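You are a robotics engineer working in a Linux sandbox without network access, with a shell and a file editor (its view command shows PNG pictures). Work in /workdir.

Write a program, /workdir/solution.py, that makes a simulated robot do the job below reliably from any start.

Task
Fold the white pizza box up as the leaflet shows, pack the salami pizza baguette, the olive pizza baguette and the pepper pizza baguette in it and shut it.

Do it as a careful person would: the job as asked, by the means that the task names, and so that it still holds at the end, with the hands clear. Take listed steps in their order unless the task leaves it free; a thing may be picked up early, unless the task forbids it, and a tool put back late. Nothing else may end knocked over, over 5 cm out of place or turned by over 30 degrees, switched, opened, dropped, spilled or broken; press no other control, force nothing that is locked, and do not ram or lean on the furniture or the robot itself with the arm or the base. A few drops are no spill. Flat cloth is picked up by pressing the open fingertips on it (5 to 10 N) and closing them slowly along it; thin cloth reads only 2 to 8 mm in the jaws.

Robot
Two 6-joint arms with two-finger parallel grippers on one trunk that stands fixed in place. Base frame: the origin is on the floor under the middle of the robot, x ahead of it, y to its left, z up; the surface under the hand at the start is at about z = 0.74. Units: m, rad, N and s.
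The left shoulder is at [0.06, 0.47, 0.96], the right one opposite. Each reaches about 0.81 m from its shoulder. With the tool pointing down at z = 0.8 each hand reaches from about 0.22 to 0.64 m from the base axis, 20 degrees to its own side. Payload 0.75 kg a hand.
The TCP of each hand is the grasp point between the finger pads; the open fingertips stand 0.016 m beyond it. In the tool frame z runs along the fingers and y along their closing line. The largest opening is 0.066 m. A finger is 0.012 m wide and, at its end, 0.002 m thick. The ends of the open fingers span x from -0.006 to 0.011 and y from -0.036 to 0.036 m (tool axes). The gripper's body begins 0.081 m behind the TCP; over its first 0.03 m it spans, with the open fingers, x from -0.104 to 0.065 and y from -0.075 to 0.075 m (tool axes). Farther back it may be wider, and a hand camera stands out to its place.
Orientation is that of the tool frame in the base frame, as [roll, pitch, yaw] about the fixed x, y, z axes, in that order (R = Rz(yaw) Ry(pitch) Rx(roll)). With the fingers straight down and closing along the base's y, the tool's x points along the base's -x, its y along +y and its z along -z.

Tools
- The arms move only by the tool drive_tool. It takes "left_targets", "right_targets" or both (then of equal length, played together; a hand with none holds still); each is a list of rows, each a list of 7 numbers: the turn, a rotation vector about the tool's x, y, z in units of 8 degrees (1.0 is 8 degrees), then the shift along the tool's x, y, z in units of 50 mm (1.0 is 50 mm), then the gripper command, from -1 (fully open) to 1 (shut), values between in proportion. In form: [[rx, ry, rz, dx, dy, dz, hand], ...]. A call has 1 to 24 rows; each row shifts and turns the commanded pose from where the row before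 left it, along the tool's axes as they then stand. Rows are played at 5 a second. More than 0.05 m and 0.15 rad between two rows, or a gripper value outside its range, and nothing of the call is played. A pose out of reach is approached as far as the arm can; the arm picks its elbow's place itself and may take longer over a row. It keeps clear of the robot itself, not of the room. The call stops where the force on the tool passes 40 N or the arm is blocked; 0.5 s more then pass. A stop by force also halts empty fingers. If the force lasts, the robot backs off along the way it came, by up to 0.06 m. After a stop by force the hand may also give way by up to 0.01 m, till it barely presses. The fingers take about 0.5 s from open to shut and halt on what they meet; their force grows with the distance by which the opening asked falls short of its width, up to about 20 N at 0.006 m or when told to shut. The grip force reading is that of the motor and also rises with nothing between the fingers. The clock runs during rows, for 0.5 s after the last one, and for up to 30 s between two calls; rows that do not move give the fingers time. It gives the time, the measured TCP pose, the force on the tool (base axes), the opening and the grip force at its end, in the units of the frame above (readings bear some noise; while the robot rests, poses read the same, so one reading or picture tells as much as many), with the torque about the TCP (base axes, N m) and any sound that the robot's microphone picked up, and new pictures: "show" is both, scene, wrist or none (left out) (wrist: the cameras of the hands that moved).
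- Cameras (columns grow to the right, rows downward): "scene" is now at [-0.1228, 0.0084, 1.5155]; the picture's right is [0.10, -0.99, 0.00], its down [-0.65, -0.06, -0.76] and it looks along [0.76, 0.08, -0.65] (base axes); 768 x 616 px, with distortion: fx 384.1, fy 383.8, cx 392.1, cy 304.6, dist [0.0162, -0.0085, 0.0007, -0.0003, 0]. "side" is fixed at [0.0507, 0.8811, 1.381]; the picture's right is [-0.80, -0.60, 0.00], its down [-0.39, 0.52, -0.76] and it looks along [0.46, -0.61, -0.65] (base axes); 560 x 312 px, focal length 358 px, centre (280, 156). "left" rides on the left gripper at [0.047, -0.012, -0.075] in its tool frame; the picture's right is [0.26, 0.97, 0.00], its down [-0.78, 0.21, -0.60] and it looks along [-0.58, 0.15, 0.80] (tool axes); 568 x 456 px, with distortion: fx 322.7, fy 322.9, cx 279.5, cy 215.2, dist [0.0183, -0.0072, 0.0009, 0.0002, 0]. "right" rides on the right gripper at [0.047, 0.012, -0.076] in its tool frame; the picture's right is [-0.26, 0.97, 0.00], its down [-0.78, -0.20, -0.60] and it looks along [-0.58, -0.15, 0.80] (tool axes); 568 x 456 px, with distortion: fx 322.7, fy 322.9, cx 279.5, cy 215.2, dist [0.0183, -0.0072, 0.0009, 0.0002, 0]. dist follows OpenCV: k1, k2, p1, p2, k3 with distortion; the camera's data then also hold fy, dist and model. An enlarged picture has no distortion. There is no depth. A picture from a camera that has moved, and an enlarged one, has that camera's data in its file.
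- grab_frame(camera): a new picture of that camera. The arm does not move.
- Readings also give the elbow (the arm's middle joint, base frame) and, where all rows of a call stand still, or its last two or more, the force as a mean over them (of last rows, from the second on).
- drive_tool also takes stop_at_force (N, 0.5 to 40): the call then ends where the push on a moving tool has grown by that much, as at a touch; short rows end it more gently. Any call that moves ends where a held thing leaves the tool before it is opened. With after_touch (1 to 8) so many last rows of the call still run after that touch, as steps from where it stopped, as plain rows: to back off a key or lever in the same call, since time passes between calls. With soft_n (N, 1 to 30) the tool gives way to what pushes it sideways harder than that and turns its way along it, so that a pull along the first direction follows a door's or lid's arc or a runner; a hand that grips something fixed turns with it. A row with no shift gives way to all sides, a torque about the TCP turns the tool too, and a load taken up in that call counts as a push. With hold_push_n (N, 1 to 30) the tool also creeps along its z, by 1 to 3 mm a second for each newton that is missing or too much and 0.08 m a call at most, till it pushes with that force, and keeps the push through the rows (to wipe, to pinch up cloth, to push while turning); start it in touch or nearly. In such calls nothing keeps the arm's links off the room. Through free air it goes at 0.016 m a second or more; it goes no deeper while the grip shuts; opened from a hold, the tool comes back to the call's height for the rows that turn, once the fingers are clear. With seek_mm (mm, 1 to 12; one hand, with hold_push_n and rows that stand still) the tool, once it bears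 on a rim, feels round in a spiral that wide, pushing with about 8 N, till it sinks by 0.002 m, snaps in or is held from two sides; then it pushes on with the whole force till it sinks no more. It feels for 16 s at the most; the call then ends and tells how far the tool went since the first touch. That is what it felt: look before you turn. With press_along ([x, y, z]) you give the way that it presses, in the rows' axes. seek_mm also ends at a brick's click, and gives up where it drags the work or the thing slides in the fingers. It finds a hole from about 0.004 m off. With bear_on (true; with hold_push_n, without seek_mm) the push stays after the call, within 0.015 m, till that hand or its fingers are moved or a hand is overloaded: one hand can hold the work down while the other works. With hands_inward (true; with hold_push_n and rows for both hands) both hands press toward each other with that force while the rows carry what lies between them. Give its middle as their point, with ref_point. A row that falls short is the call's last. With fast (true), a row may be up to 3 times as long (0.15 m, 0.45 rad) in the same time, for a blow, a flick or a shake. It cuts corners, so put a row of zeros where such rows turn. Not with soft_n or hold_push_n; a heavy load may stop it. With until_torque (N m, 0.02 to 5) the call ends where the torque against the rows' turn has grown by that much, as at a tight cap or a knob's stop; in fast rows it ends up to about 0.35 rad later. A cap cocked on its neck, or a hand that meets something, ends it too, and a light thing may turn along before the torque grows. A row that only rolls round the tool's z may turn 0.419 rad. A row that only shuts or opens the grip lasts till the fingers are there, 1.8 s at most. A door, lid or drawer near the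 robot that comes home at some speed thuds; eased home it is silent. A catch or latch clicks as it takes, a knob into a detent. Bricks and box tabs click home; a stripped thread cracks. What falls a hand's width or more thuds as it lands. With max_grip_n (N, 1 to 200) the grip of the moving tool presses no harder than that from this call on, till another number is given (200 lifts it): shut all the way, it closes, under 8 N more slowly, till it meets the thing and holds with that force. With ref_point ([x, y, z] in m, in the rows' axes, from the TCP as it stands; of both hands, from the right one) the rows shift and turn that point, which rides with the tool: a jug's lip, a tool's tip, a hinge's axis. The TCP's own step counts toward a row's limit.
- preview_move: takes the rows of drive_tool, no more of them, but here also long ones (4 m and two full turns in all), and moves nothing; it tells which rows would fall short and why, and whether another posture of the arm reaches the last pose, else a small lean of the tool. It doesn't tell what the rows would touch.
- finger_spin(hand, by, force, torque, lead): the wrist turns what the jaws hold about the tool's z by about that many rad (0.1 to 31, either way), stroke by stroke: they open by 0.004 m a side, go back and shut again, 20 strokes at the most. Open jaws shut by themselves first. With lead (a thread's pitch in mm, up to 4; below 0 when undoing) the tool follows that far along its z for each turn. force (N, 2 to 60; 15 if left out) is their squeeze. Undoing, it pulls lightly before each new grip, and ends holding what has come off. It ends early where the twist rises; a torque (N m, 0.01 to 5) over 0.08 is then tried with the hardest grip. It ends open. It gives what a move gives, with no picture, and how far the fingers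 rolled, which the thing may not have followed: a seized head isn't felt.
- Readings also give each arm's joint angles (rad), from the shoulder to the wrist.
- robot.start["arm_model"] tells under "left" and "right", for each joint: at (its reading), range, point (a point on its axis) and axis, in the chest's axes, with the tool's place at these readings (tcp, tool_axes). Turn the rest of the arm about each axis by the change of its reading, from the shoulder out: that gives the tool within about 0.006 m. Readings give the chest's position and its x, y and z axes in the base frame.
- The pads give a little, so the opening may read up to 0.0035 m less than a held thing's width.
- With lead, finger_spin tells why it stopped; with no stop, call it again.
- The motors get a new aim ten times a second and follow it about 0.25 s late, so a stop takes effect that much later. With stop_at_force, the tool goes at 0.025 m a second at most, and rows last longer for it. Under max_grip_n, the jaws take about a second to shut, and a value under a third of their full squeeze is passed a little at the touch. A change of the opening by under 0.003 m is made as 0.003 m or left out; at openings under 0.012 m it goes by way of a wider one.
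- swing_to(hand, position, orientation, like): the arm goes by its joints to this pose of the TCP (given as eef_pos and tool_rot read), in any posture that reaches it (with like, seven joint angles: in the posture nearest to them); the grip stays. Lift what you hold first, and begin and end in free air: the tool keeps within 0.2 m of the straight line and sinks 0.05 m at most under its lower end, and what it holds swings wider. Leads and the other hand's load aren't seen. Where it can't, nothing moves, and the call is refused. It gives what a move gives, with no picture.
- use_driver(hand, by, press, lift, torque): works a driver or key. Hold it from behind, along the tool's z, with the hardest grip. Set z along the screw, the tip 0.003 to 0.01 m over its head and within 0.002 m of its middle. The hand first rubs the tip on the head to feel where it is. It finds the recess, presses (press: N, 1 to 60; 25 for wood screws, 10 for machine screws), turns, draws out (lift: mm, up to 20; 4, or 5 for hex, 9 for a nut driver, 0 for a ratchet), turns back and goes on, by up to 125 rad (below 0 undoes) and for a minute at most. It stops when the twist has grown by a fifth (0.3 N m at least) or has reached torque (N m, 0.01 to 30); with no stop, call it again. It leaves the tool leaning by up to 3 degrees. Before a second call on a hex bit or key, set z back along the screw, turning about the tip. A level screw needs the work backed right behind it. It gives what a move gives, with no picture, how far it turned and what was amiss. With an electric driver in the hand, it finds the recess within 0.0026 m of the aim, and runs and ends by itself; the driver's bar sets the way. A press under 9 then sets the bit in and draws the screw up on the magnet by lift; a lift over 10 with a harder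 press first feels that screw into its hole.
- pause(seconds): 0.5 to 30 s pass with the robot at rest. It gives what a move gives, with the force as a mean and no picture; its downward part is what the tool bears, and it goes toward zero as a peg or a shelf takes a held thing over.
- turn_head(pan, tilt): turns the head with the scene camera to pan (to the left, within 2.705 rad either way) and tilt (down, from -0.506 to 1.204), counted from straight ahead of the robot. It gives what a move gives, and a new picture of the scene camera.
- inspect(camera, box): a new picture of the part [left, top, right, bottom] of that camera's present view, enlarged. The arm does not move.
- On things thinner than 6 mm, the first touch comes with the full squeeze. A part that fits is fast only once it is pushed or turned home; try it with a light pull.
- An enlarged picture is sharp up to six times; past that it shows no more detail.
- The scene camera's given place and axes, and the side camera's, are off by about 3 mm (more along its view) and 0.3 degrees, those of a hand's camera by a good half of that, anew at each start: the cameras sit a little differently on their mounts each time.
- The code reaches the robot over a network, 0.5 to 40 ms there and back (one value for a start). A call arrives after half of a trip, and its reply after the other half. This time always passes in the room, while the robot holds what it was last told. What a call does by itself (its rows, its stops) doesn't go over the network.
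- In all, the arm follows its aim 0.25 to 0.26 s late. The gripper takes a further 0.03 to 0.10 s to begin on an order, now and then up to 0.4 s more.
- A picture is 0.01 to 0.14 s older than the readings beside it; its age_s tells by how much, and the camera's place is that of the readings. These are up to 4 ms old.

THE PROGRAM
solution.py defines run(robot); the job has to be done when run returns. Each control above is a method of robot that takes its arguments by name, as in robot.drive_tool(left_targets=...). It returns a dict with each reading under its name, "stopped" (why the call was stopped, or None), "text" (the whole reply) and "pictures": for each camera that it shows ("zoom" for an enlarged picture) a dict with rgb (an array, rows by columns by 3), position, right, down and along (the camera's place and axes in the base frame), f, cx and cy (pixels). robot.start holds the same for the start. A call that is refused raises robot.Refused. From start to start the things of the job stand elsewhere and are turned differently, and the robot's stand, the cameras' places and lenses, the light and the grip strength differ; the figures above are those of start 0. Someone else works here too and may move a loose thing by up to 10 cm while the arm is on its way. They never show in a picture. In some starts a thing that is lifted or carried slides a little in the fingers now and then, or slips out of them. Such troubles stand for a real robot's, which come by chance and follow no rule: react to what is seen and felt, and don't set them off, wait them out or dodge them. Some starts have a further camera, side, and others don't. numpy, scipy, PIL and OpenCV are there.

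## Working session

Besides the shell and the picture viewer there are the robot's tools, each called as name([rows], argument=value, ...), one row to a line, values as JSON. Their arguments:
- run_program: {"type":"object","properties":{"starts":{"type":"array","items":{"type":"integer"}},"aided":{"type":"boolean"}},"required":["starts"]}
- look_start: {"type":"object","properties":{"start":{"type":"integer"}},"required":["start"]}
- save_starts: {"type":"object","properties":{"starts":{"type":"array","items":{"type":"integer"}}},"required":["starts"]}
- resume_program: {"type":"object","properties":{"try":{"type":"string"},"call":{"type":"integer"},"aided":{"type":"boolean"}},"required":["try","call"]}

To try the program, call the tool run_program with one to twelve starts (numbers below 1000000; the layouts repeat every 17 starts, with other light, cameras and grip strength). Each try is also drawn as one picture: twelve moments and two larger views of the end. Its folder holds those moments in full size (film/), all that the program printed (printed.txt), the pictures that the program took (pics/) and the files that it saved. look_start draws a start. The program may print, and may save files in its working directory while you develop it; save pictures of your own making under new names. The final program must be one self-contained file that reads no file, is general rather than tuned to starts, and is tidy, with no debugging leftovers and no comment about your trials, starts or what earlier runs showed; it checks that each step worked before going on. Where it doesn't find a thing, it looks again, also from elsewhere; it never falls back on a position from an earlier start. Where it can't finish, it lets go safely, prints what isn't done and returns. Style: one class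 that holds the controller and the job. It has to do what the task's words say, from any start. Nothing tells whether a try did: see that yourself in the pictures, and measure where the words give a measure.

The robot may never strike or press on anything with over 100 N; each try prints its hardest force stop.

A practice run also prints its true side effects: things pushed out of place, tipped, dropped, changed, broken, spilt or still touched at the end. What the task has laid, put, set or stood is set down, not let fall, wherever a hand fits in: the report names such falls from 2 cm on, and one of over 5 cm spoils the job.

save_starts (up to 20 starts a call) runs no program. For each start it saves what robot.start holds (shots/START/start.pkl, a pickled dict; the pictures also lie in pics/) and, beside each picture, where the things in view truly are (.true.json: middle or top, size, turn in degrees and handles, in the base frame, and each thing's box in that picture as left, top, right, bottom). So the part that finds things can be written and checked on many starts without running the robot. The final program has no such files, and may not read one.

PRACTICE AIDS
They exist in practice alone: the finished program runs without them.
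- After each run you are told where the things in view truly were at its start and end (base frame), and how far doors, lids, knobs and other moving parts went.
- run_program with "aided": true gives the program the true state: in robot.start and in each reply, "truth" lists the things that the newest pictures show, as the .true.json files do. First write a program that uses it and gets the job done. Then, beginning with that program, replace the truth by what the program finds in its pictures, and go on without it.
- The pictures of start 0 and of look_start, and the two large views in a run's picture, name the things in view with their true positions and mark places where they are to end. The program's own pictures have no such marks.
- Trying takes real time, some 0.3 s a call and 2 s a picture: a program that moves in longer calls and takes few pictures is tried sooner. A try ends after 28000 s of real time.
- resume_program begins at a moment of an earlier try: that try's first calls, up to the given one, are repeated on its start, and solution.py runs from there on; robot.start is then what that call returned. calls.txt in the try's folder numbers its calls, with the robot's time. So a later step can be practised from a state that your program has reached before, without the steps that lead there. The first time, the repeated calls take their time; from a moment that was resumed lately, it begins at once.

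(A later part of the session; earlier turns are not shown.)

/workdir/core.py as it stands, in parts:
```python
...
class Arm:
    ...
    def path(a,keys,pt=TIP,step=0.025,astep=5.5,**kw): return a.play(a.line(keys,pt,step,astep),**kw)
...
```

View /tmp/end079.png

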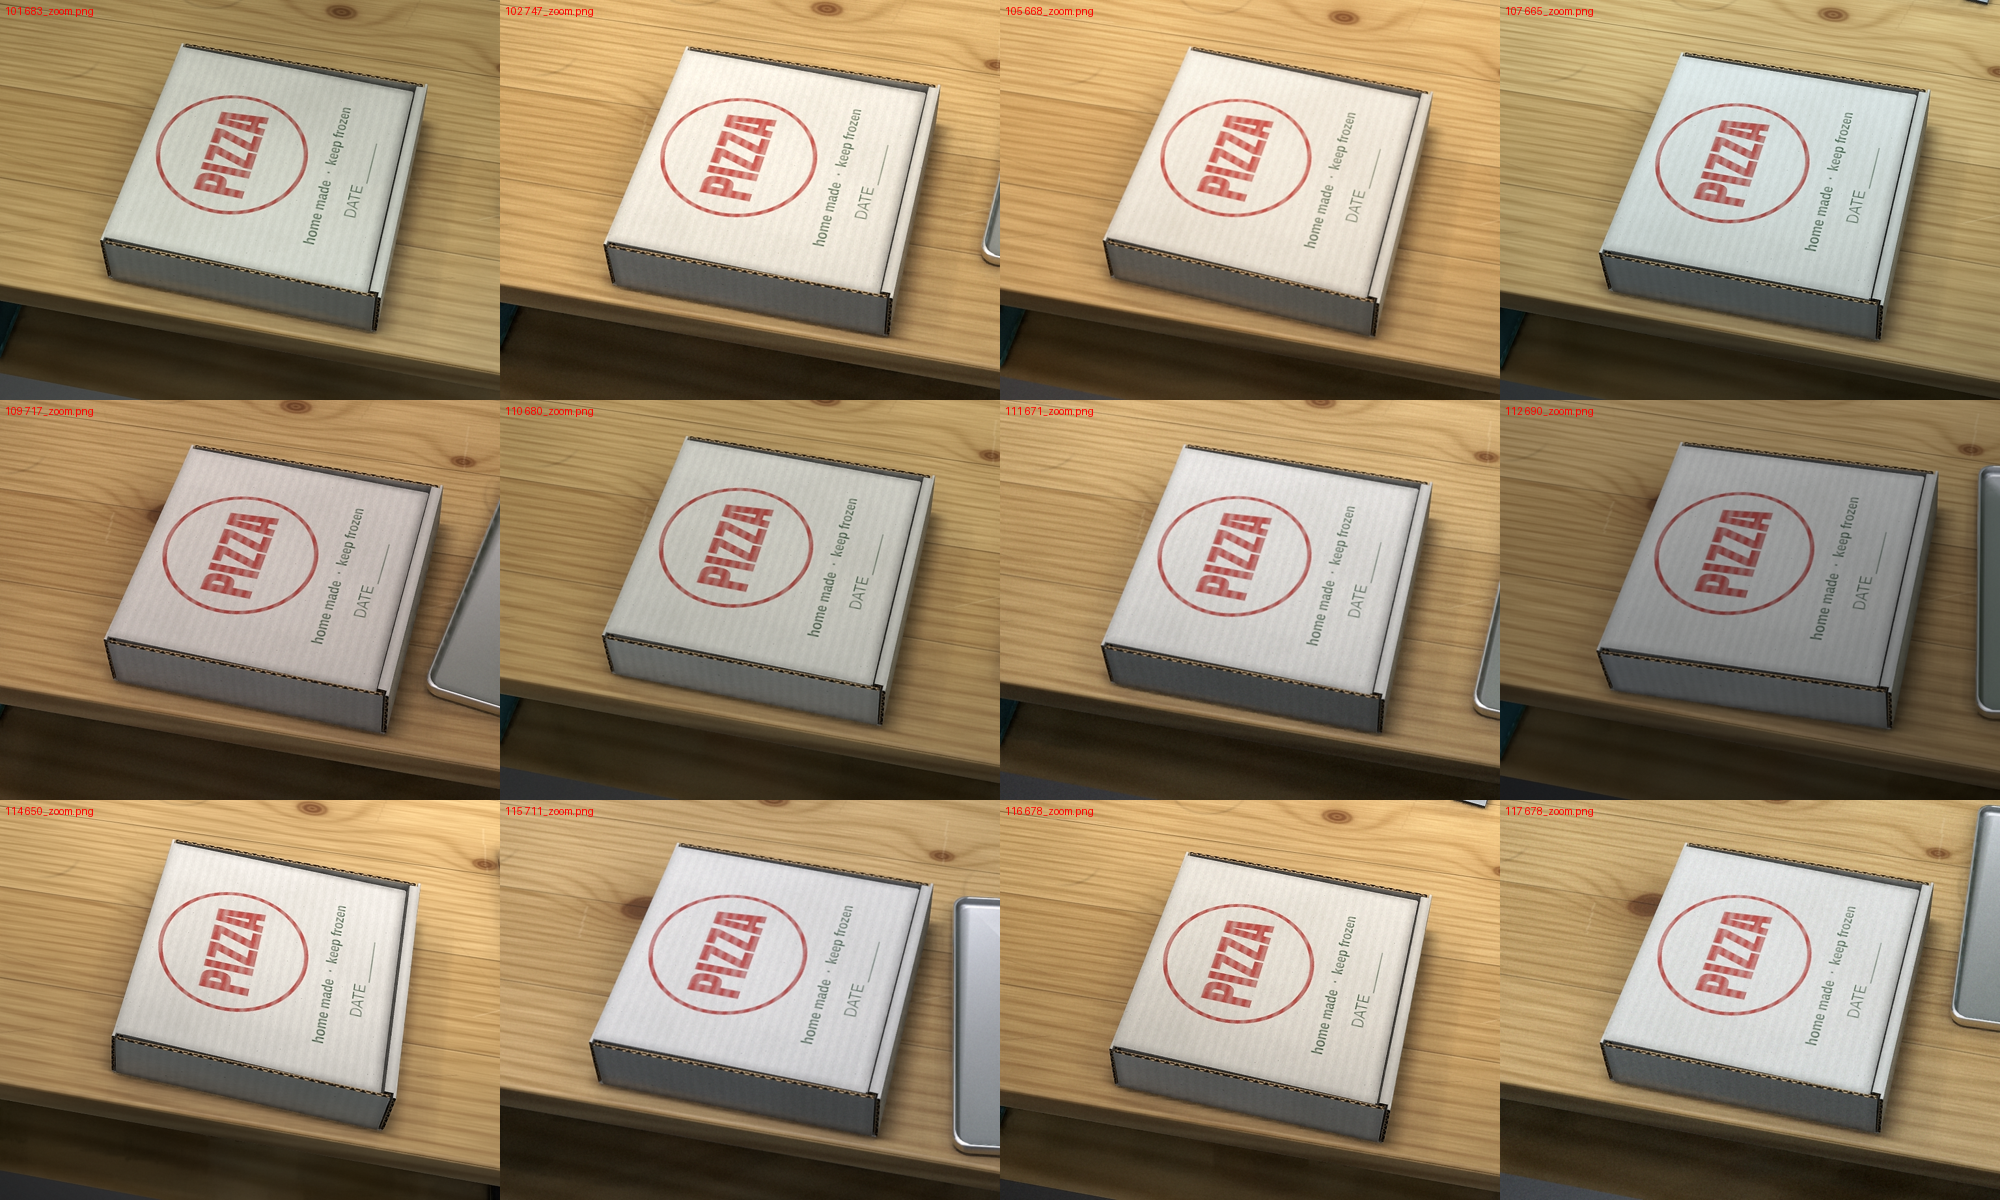

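```bash
cd /workdir && cat > /tmp/mont2.py <<'E'
import glob,os
from PIL import Image, ImageDraw
W,H=660,520
im=Image.new('RGB',(W*3,H*2))
for j,s in enumerate(['109','115']):
    fs=sorted(glob.glob(f'runs/079_start{s}/film/*.png'))[-3:]
    for i,z in enumerate(fs):
        a=Image.open(z).convert('RGB'); a.thumbnail((W,H))
        ImageDraw.Draw(a).text((5,5),s+' '+os.path.basename(z),fill=(255,0,0))
        im.paste(a,(i*W,j*H))
im.save('/tmp/end079b.png')
E
python3 /tmp/mont2.py; cat runs/079_start109/printed.txt runs/079_start115/printed.txt
```

```text
The box is folded, packed and shut.
The box is folded, packed and shut.
```

View /tmp/end079b.png

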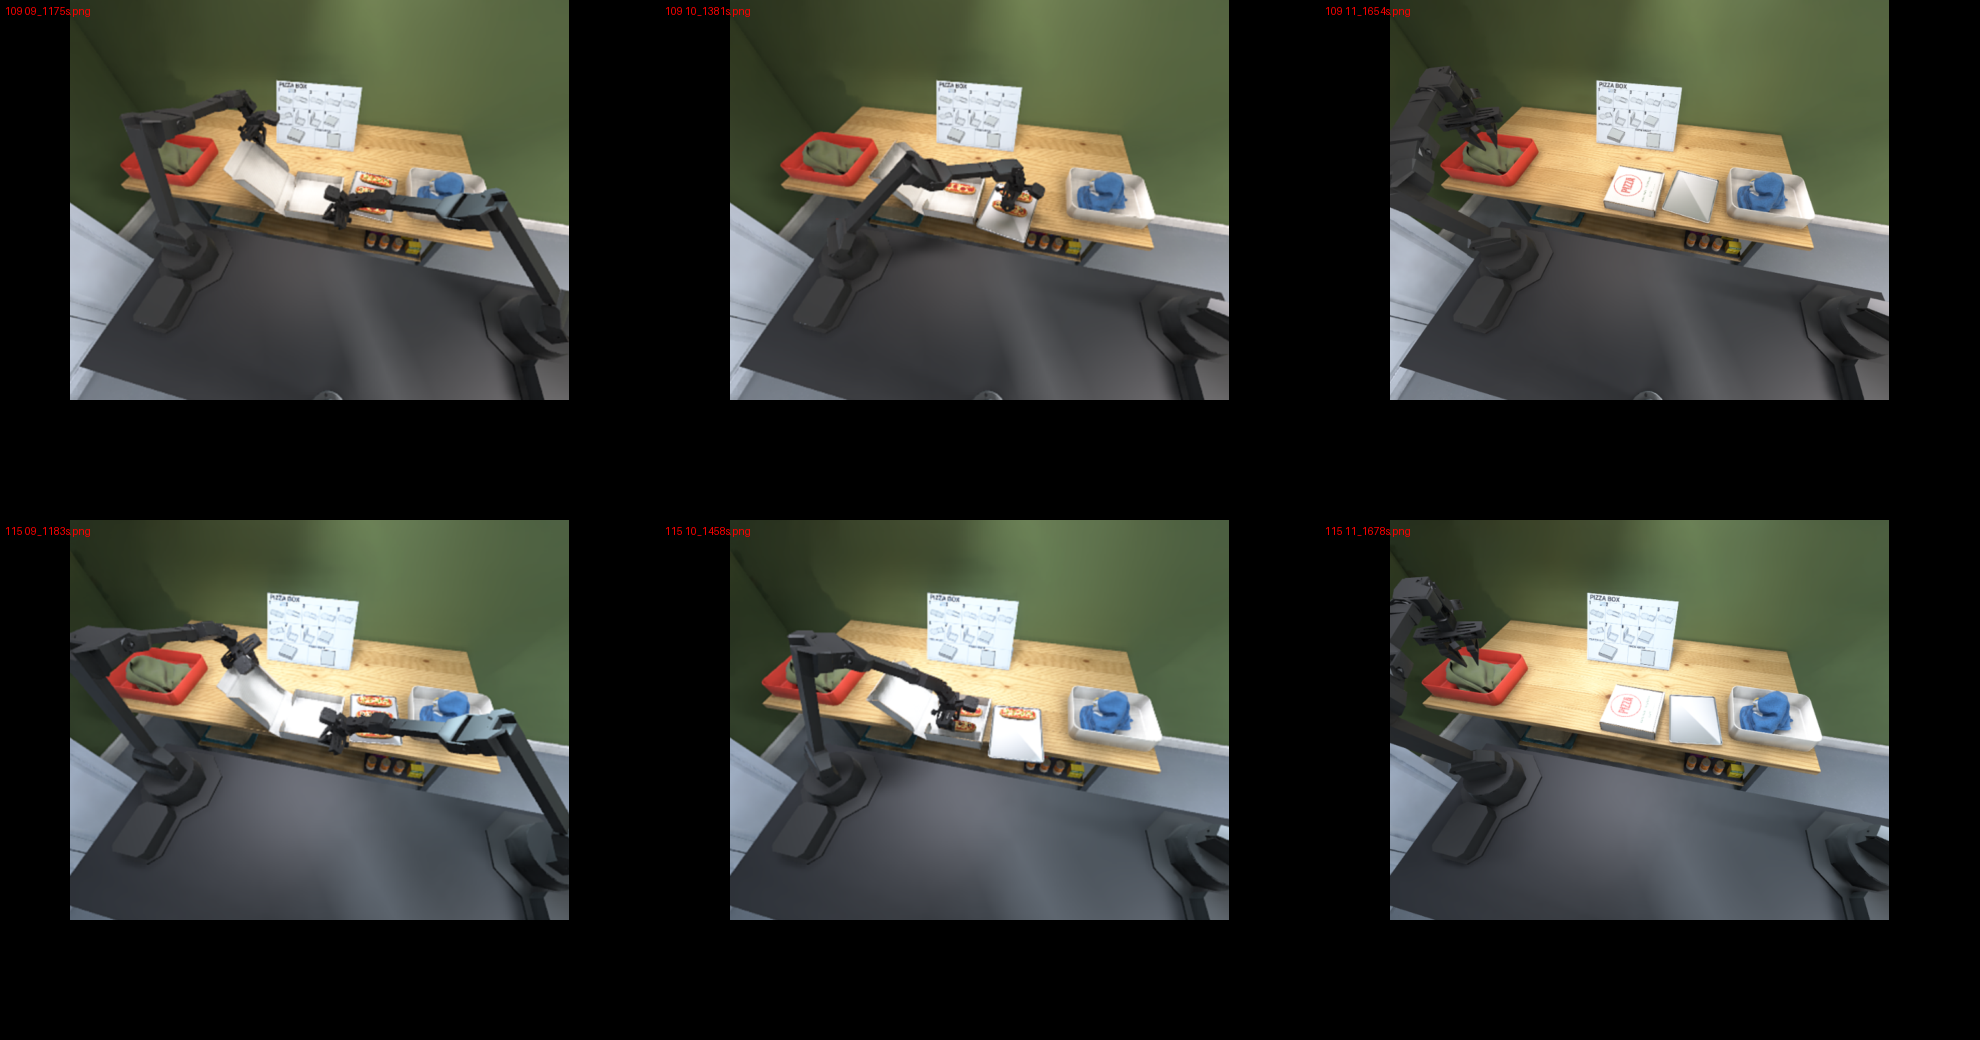

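```bash
cd /workdir && sed -n 1,420p solution.py
```

```text
"""Fold a pizza box as its leaflet shows, pack three baguettes in it and shut it.

One filter holds the box's place, its hinge angles and the errors of the cameras and the arms.
It is fed by fitting the card's edges to pictures. Every step is planned in the box's frame,
checked by a new look and repeated if it has missed.

Box frame: the origin is under the middle of the bottom, X points away from the robot, Y toward
the lid and Z up. A hand pose is (point between the fingertips, orientation, opening) in it.
Lengths are in metres. Angles are in degrees, except for joints and inside the filter.
"""
import re
from contextlib import suppress
from functools import partial
from itertools import product
from types import SimpleNamespace

import cv2
import numpy as np
from scipy.ndimage import gaussian_filter1d, map_coordinates
from scipy.spatial import cKDTree
from scipy.spatial.transform import Rotation


def vec(*values):
    return np.array(values, float)


def unit(v):
    return v / (np.linalg.norm(v, axis=-1, keepdims=True) + 1e-12)


def sind(angle):
    return np.sin(np.radians(angle))


def cosd(angle):
    return np.cos(np.radians(angle))


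def heading(v):
    return np.degrees(np.arctan2(v[1], v[0]))


def rotmat(v):
    return cv2.Rodrigues(np.asarray(v, float))[0]


def rotvec(matrix):
    return Rotation.from_matrix(matrix).as_rotvec()


def Rx(angle):
    return rotmat((np.radians(angle), 0, 0))


def Ry(angle):
    return rotmat((0, np.radians(angle), 0))


def Rz(angle):
    return rotmat((0, 0, np.radians(angle)))


def steps(first, last, size):
    """Even steps of at most this size, without the first value and with the last."""
    return np.linspace(first, last, int(np.ceil(abs(last - first) / size)) + 1)[1:]


def block(*spans, spacing=0.014):
    """Points on the faces of a cuboid."""
    axes = [np.r_[low, steps(low, high, spacing)] for low, high in spans]
    return np.array([p for p in product(*axes) if any(v in span for v, span in zip(p, spans))])


def mirrored(outline):
    return [(-x, y) for x, y in outline[::-1]]


def symmetric(*half):
    return list(half) + mirrored(half)


# The arms.
SHOULDER = {"left": vec(0.06, 0.47, 0.96), "right": vec(0.06, -0.47, 0.96)}
SENSE = {"left": -1, "right": 1}
UPPER_ARM, UPPER_ARM_BEND, FOREARM, HAND = 0.30585, 0.1958, 0.300, 0.1997
TOOL_AXES = np.array([[0, 0, 1], [0, 1, 0], [-1, 0, 0]], float)
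JOINT_RANGE = np.radians([[-170, -100, 14, -172, 6, -172], [170, 69, 170, 172, 124, 172]])
JOINT_GRACE = np.outer((-1, 1), np.radians([0, 1, 0, 0, 2, 12]))
JOINT_EASE = np.radians([[-170, -90, 34, -170, 21, -170], [170, 65.5, 165, 170, 120, 170]])
PARKED = np.radians([-28, -14, 104, 0, 90, 0])
OPEN = 0.066
TIP = vec(0.002, 0, 0.016)
DOWN = np.diag([-1.0, 1, -1])
JAWS_X, JAWS_X_FLIPPED = Rz(-90) @ DOWN, Rz(90) @ DOWN
LEVEL = Ry(-90) @ JAWS_X
FINGER = block((-0.008, 0.008), (0, 0.02), (-0.09, -0.04))
FINGER = np.vstack([FINGER, block((-0.006, 0.006), (0, 0.004), (-0.028, 0))])
HAND_BODY = {name: np.vstack([
    block((-0.035, 0.035), (-0.075, 0.075), (-0.111, -0.081)),
    block((-0.032, 0.032), (-0.03, 0.03), (-0.22, -0.111)),
    block((-0.104, -0.06), (-0.022, 0.022), (-0.125, -0.085)),
    block((-0.07, -0.03), (-0.015, 0.015), (-0.15, -0.115)),
    block((0.035, 0.065), (sense * 0.012 - 0.013, sense * 0.012 + 0.013), (-0.095, -0.068)),
]) - TIP for name, sense in SENSE.items()}
JOINT_STRIDE = np.radians([4, 4, 6, 8, 7, 8])

# The room: the middle of the arms' workspace, and heights over the table.
WORKSPACE = vec(0.48, 0.2, 0.74, 0)
PLATFORM_FRONT, PLATFORM_HEIGHT, CLUTTER_HEIGHT = 0.16, 0.093, 0.12

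# The food. A shape is half its length, half its width and its corners' radius.
SAUCE, SAUCE_HEIGHT, TRAY, TRAY_FLOOR = (0.069, 0.021, 0.018), 0.0245, (0.125, 0.1, 0.01), 0.004
SLOTS = {"salami": 0.051, "olive": -0.051, "pepper": 0.0}
LIFT, JUST_ABOVE, HOLD_DOWN = 0.077, 0.026, vec(0, 0, -0.003)


def arm_frames(name, q):
    """The fingertip point, the tool's axes, and the axis and origin of each joint."""
    sense, q = SENSE[name], np.degrees(q)
    turret = Rz(sense * q[0])
    elbow = SHOULDER[name] + UPPER_ARM * (turret @ Ry(q[1] + np.degrees(UPPER_ARM_BEND) - 90))[:, 0]
    forearm = turret @ Ry(q[1] + q[2] - 90)
    wrist = elbow + FOREARM * forearm[:, 0]
    rolled = forearm @ Rx(sense * q[3])
    tool = rolled @ Ry(q[4]) @ Rx(sense * q[5]) @ TOOL_AXES
    axes = [vec(0, 0, sense), turret[:, 1], turret[:, 1],
            sense * forearm[:, 0], rolled[:, 1], sense * tool[:, 2]]
    origins = [SHOULDER[name]] * 2 + [elbow] + [wrist] * 3
    return wrist + tool @ (TIP + (0, 0, HAND)), tool, np.array(axes), np.array(origins)


def arm_joints(name, point, tool):
    """The joint angles for a fingertip point and the tool's axes; a straight arm if too far."""
    sense = SENSE[name]
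    wrist = point - tool @ (TIP + (0, 0, HAND)) - SHOULDER[name]
    span = min(np.linalg.norm(wrist), UPPER_ARM + FOREARM - 1e-6)
    rise = np.arctan2(wrist[2], np.hypot(*wrist[:2]))
    upper = rise + np.arccos((UPPER_ARM**2 + span**2 - FOREARM**2) / (2 * UPPER_ARM * span))
    fore = rise - np.arccos((FOREARM**2 + span**2 - UPPER_ARM**2) / (2 * FOREARM * span))
    m = (Rz(heading(wrist)) @ rotmat((0, -fore, 0))).T @ tool @ TOOL_AXES.T
    return vec(sense * np.radians(heading(wrist)), np.pi / 2 - upper - UPPER_ARM_BEND,
               upper - fore + UPPER_ARM_BEND, sense * np.arctan2(m[1, 0], -m[2, 0]),
               np.arccos(np.clip(m[0, 0], -1, 1)), sense * np.arctan2(m[0, 1], m[0, 2]))


def within(q, limits):
    return bool(((q >= limits[0]) & (q <= limits[1])).all())


def by_finger(side, point, tool, opening, back=0.0):
    """The pose that puts one finger's inner face at a point, this far back from its end."""
    return point - tool @ vec(0, side * opening / 2, -back), tool, opening


def moved(pose, offset):
    return (pose[0] + offset, *pose[1:])


def joint_lag(q, way):
    """How far the soft joints stay behind their aim, by weight and by friction."""
    out = UPPER_ARM * np.sin(q[1] + UPPER_ARM_BEND) + FOREARM * np.sin(q[1] + q[2]) - 0.42
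    weight = vec(0, -1.2 - 2.5 * out, -0.5 - 0.5 * out, 0, 0.05, 0)
    return np.radians(weight + way * vec(0.15, 1.05 + 2.2 * out, 0.48, 0.2, 0.25, 0.15))


# The blank, drawn flat. Each panel has a parent, a point on its hinge, its axis and an outline.
CARD, WALL = 0.003, 0.0495
SIDE = [(0.1065, -0.1045), (0.156, -0.1045), (0.156, 0.1045), (0.1065, 0.1045)]
FRONT_EAR = [(0.11, -0.164), (0.1445, -0.164), (0.1545, -0.1445), (0.1545, -0.1033), (0.11, -0.1033)]
BACK_EAR = [(0.11, 0.1033), (0.1545, 0.1033), (0.1545, 0.14), (0.1445, 0.1595), (0.11, 0.1595)]
WING = [(0.1015, 0.1625), (0.11, 0.164), (0.121, 0.172), (0.131, 0.184), (0.1433, 0.206),
        (0.1433, 0.3365), (0.1015, 0.352)]
PANELS = {
    "bottom": (None, None, None, symmetric((0.1065, -0.1065), (0.1065, 0.1065))),
    "near side": ("bottom", (-0.1065, 0), (0, 1), mirrored(SIDE)),
    "far side": ("bottom", (0.1065, 0), (0, -1), SIDE),
    "near back ear": ("near side", (0, 0.1033), (1, 0), mirrored(BACK_EAR)),
    "far back ear": ("far side", (0, 0.1033), (1, 0), BACK_EAR),
    "near front ear": ("near side", (0, -0.1033), (-1, 0), mirrored(FRONT_EAR)),
    "far front ear": ("far side", (0, -0.1033), (-1, 0), FRONT_EAR),
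    "front wall": ("bottom", (0, -0.1065), (-1, 0), symmetric((0.108, -0.1567), (0.108, -0.1065))),
    "wall top": ("front wall", (0, -0.1557), (-1, 0), symmetric((0.1035, -0.1626), (0.1035, -0.1557))),
    "inner wall": ("wall top", (0, -0.1626), (-1, 0), symmetric(
        (0.043, -0.2105), (0.045, -0.2135), (0.077, -0.2135), (0.079, -0.2105), (0.101, -0.2105),
        (0.1035, -0.1626))),
    "back wall": ("bottom", (0, 0.1065), (1, 0), symmetric((0.107, 0.1065), (0.107, 0.1559))),
    "lid": ("back wall", (0, 0.1559), (1, 0), symmetric((0.103, 0.1559), (0.103, 0.359))),
    "near wing": ("lid", (-0.1015, 0), (0, 1), mirrored(WING)),
    "far wing": ("lid", (0.1015, 0), (0, -1), WING),
    "flap": ("lid", (0, 0.3575), (1, 0), symmetric((0.0965, 0.3575), (0.086, 0.3995))),
}
NAMES = list(PANELS)
SIDES = {"far": 1, "near": -1}
LOW_WALL, ROLL = 28, {"far": (0, 52), "near": (-13, 44)}
FRONT = ("front wall", "wall top", "inner wall")
TRIES = 6


def draw_blank():
    """A map of the flat blank, one cell a millimetre, that holds the number of each panel."""
    cells = np.full((700, 400), -1, np.int16)
    for number, (*_, outline) in enumerate(PANELS.values()):
        corners = np.round((np.array(outline) + (0.2, 0.25)) * 16000).astype(np.int32)
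        cv2.fillPoly(cells, [corners], number, shift=4)
    return cells


BLANK = draw_blank()


def panel_at(points):
    cell = np.clip((points[..., :2] + (0.2005, 0.2505)) * 1000, 0, (399, 699)).astype(int)
    return BLANK[cell[..., 1], cell[..., 0]]


def front_angles(rise, fold):
    """How the front's three hinges share a fold over the ears."""
    top = min(max(fold / 2, fold - 25), 90)
    return dict(zip(FRONT, (rise, top, fold - top)))


def sample_rims():
    """Points along every panel's outline: place, outward way, panel, and whether it is cut."""
    rows = []
    for number, (*_, outline) in enumerate(PANELS.values()):
        for a, b in zip(np.array(outline), np.roll(outline, -1, 0)):
            count, along = int(np.linalg.norm(b - a) / 0.006), unit(b - a)
            rows += [(*(a + (b - a) * (k + 0.5) / count), 0, along[1], -along[0], 0, number)
                     for k in range(count)]
    rows = np.array(rows)
    point, out = rows[:, :3], rows[:, 3:6]
    return point, out, rows[:, 6].astype(int), panel_at(point + 0.0015 * out) < 0


def carried_by(hinge):
    """The panels that turn with this one."""
    return [hinge] + [n for child in NAMES if PANELS[child][0] == hinge for n in carried_by(child)]


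def panel_frames(angles):
    """For hinge angles by name: how each panel is turned and shifted from the flat drawing."""
    frames = {"bottom": (np.eye(3), vec(0, 0, CARD / 2))}
    for name, (parent, pivot, axis, _) in list(PANELS.items())[1:]:
        turn, shift = frames[parent]
        turned = turn @ rotmat(vec(*axis, 0) * np.radians(angles[name]))
        frames[name] = turned, shift + (turn - turned) @ vec(*pivot, 0)
    return frames


RIM_POINT, RIM_OUT, RIM_PANEL, RIM_CUT = sample_rims()
FACE_POINT = np.array(list(product(np.arange(-0.15, 0.16, 0.012), np.arange(-0.21, 0.4, 0.012), [0])))
FACE_POINT = FACE_POINT[panel_at(FACE_POINT) >= 0]
CARD_POINT, CARD_PANEL = np.vstack([FACE_POINT, RIM_POINT]), np.r_[panel_at(FACE_POINT), RIM_PANEL]
CARRIES = np.array([[name in carried_by(hinge) for hinge in NAMES[1:]] for name in NAMES])

# The filter's state. JITTER is the error of one picture alone, and BOX is x, y, z and yaw. An arm
# has six joint offsets, a shift of its base, and the shift and the turn of its camera's mount.
JITTER, HEAD, BOX, ANGLES = np.arange(6), np.arange(6, 12), np.arange(12, 16), np.arange(16, 30)
ARM = {"left": np.arange(30, 45), "right": np.arange(45, 60)}
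HINGE = dict(zip(NAMES[1:], ANGLES))
ARM_DOUBT = np.r_[np.radians([1.3, 0.6, 0.6, 4, 2, 2.2]), 0.008, 0.004, 0.003, [0.0018] * 3, [0.002] * 3]
FIRST_DOUBT = np.r_[[1] * 6, 0.002, 0.002, 0.004, [0.004] * 3, 1, 1, 0.001, 1, [0.002] * 14,
                    ARM_DOUBT, ARM_DOUBT]


def project(picture, camera, points):
    """The pixels of points, for a camera given as its place and axes."""
    seen = (points - camera[0]) @ camera[1]
    depth = np.maximum(seen[..., 2], 1e-3)
    x, y = seen[..., 0] / depth, seen[..., 1] / depth
    if picture.get("dist") is not None:
        k1, k2, p1, p2, k3 = picture["dist"]
        r = np.minimum(x * x + y * y, 2)
        gain = 1 + r * (k1 + r * (k2 + r * k3))
        x, y = (x * gain + 2 * p1 * x * y + p2 * (r + 2 * x * x),
                y * gain + 2 * p2 * x * y + p1 * (r + 2 * y * y))
    return np.stack([picture["cx"] + picture["f"] * x,
                     picture["cy"] + picture.get("fy", picture["f"]) * y], -1)


def sample(image, pixels, outside=0.0):
    return map_coordinates(image, [pixels[..., 1], pixels[..., 0]], order=1, cval=outside)


def disc(radius):
    return cv2.getStructuringElement(cv2.MORPH_ELLIPSE, (2 * int(radius) + 1,) * 2)


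def outside(points, shape):
    """How far points lie outside a rounded rectangle; below 0 inside."""
    past = np.abs(points) - shape[:2] + shape[2]
    return np.linalg.norm(np.maximum(past, 0), axis=-1) + np.minimum(past.max(-1), 0) - shape[2]


class BoxPacker:
    """The controller and the job. A step that misses raises RuntimeError and is tried anew."""

    def __init__(self, robot):
        self.robot, self.reading, self.heard = robot, robot.start, ""
        self.state = np.zeros(len(FIRST_DOUBT))
        self.state[BOX] = WORKSPACE
        self.doubt = np.diag(FIRST_DOUBT**2)
        self.unseen, self.resting = set(), np.zeros(len(HINGE))
        self.random = np.random.default_rng(0)
        self.edge, self.free = 0.25, (1.0, -1.0)
        self.tray = None
        self.tray_moved, self.placed = vec(0, 0, 0), set()
        self.scene, self.surveyed = robot.start["pictures"]["scene"], False
        self.left, self.right = self.arms = [SimpleNamespace(name=name) for name in SHOULDER]
        for arm in self.arms:
            self.take_over(arm)
            arm.opening, arm.adrift = OPEN, True

    # ---- Driving the arms ----

    def call(self, control, **arguments):
        try:
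            reply = getattr(self.robot, control)(**arguments)
        except self.robot.Refused as refusal:
            for arm in self.arms:
                arm.adrift = True
            raise RuntimeError(f"{control} was refused: {refusal}") from refusal
        if "left_eef_pos" in reply:
            self.reading = reply
        self.heard += "".join(line for line in reply["text"].split("\n") if "heard" in line)
        return reply

    def wait(self, seconds):
        for _ in range(seconds // 10):
            self.call("pause", seconds=10)

    def read(self, arm, name):
        return self.reading[f"{arm.name}_{name}"]

    def width(self, arm):
        return self.read(arm, "grip_width")

    def joints(self, arm):
        tool = Rotation.from_euler("xyz", self.read(arm, "tool_rot")).as_matrix()
        return arm_joints(arm.name, self.read(arm, "eef_pos") + tool @ TIP, tool)

    def take_over(self, arm):
        """Go on from the measured pose, which is the commanded one after a stop."""
        arm.aim = arm.farthest = self.joints(arm)
        arm.way, arm.trim = np.zeros((2, 6))
        arm.lead = joint_lag(arm.aim, 0)
        arm.sent = arm.aim + arm.lead

    def regain(self, arm):
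        """Make the commanded pose known again after the arm has given way by itself."""
        if arm.adrift:
            asked = self.joints(arm)
            self.call("swing_to", hand=arm.name, position=list(self.read(arm, "eef_pos")),
                      orientation=list(self.read(arm, "tool_rot")),
                      like=list(self.read(arm, "joint angles")))
            self.take_over(arm)
            arm.sent, arm.lead, arm.adrift = asked, asked - arm.aim, False

    def hand(self, arm, q=None):
        """The pose at which the arm is aimed, or the one that it has at these joint readings."""
        errors = self.state[ARM[arm.name]]
        point, tool = arm_frames(arm.name, (arm.aim if q is None else q) + errors[:6])[:2]
        return self.to_box(point + errors[6:9]), self.box_frame()[1].T @ tool, arm.opening

    def solve(self, arm, point, tool):
        errors = self.state[ARM[arm.name]]
        point, tool = self.to_room(point) - errors[6:9], self.box_frame()[1] @ tool
        return arm_joints(arm.name, point, tool) - errors[:6]

    def reaches(self, arm, point, tool):
        return within(self.solve(arm, point, tool)[1:3], JOINT_EASE[:, 1:3])

    def leaning(self, arm, point, tool):
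        """The tool's axes, leaned toward the shoulder as far as the reach asks."""
        away = point - self.to_box(SHOULDER[arm.name])
        tools = [rotmat(unit(vec(away[1], -away[0], 0)) * np.radians(angle)) @ tool for angle in range(55)]
        return next((tool for tool in tools if self.reaches(arm, point, tool)), tools[-1])

    def facing(self, arm, point, least):
        """The axes of a tool with level fingertips that leans toward its side, easy on the joints."""
        away = heading(point - self.to_box(SHOULDER[arm.name]))
        tools = (Rz(away + SENSE[arm.name] * turn) @ Ry(-lean) @ DOWN
                 for lean in range(least, 55) for turn in range(0, 50, 3))
        easy = (tool for tool in tools if within(self.solve(arm, point, tool), JOINT_EASE))
        return next(easy, Rz(away) @ Ry(-55) @ DOWN)

    def backed(self, arm, pose, distance):
        """A pose drawn back along its fingers by this distance, or as far as the arm reaches."""
        poses = (moved(pose, -back * pose[1][:, 2]) for back in np.linspace(distance, 0, 12))
        return next((p for p in poses if within(self.solve(arm, *p[:2]), JOINT_RANGE)), pose)

    def rows_to(self, arm, q, opening, leading):
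        """The rows that bring the arm to these joint angles, led by what the joints will lag."""
        q = np.clip(q, *JOINT_RANGE)
        change = q - arm.farthest
        if leading:
            turned = (change * arm.way <= 0) & (np.abs(change) > 0.001)
            arm.way = np.where(turned, np.sign(change), arm.way)
            arm.lead = joint_lag(q, arm.way) + arm.trim
        arm.farthest = np.where((change * arm.way > 0) | (not leading), q, arm.farthest)
        (start, first), (end, last) = (arm_frames(arm.name, x)[:2] for x in (arm.sent, q + arm.lead))
        shift, turn = end - start - (last - first) @ TIP, rotvec(first.T @ last)
        count = int(max(np.linalg.norm(shift) / 0.049, np.linalg.norm(turn) / 0.148)) + 1
        arm.aim, arm.sent, arm.opening = q, q + arm.lead, opening
        return [np.r_[turn / count / np.radians(8), shift @ first @ rotmat(turn * k / count) / count / 0.05,
                      np.clip(1 - 2 * opening / OPEN, -1, 1)].tolist() for k in range(count)]

    def play(self, arms, courses, may_stop=False, **options):
        """Drive each arm through its (joints, opening) targets. Where it may stop, a slip of the
        card is passed over and any other stop ends the move."""
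        for arm, course in zip(arms, courses):
            for (q, _), (before, _) in zip(course, [(arm.aim, 0), *course]):
                q[5] = np.unwrap([before[5], q[5]])[1]
                if not within(q, JOINT_RANGE + JOINT_GRACE):
                    raise RuntimeError(f"the {arm.name} arm doesn't reach")
        pressing = "hold_push_n" in options
        if pressing:
            options["press_along"] = (-arm_frames(arms[0].name, arms[0].sent)[1][2]).tolist()
            arms[0].adrift = True
```

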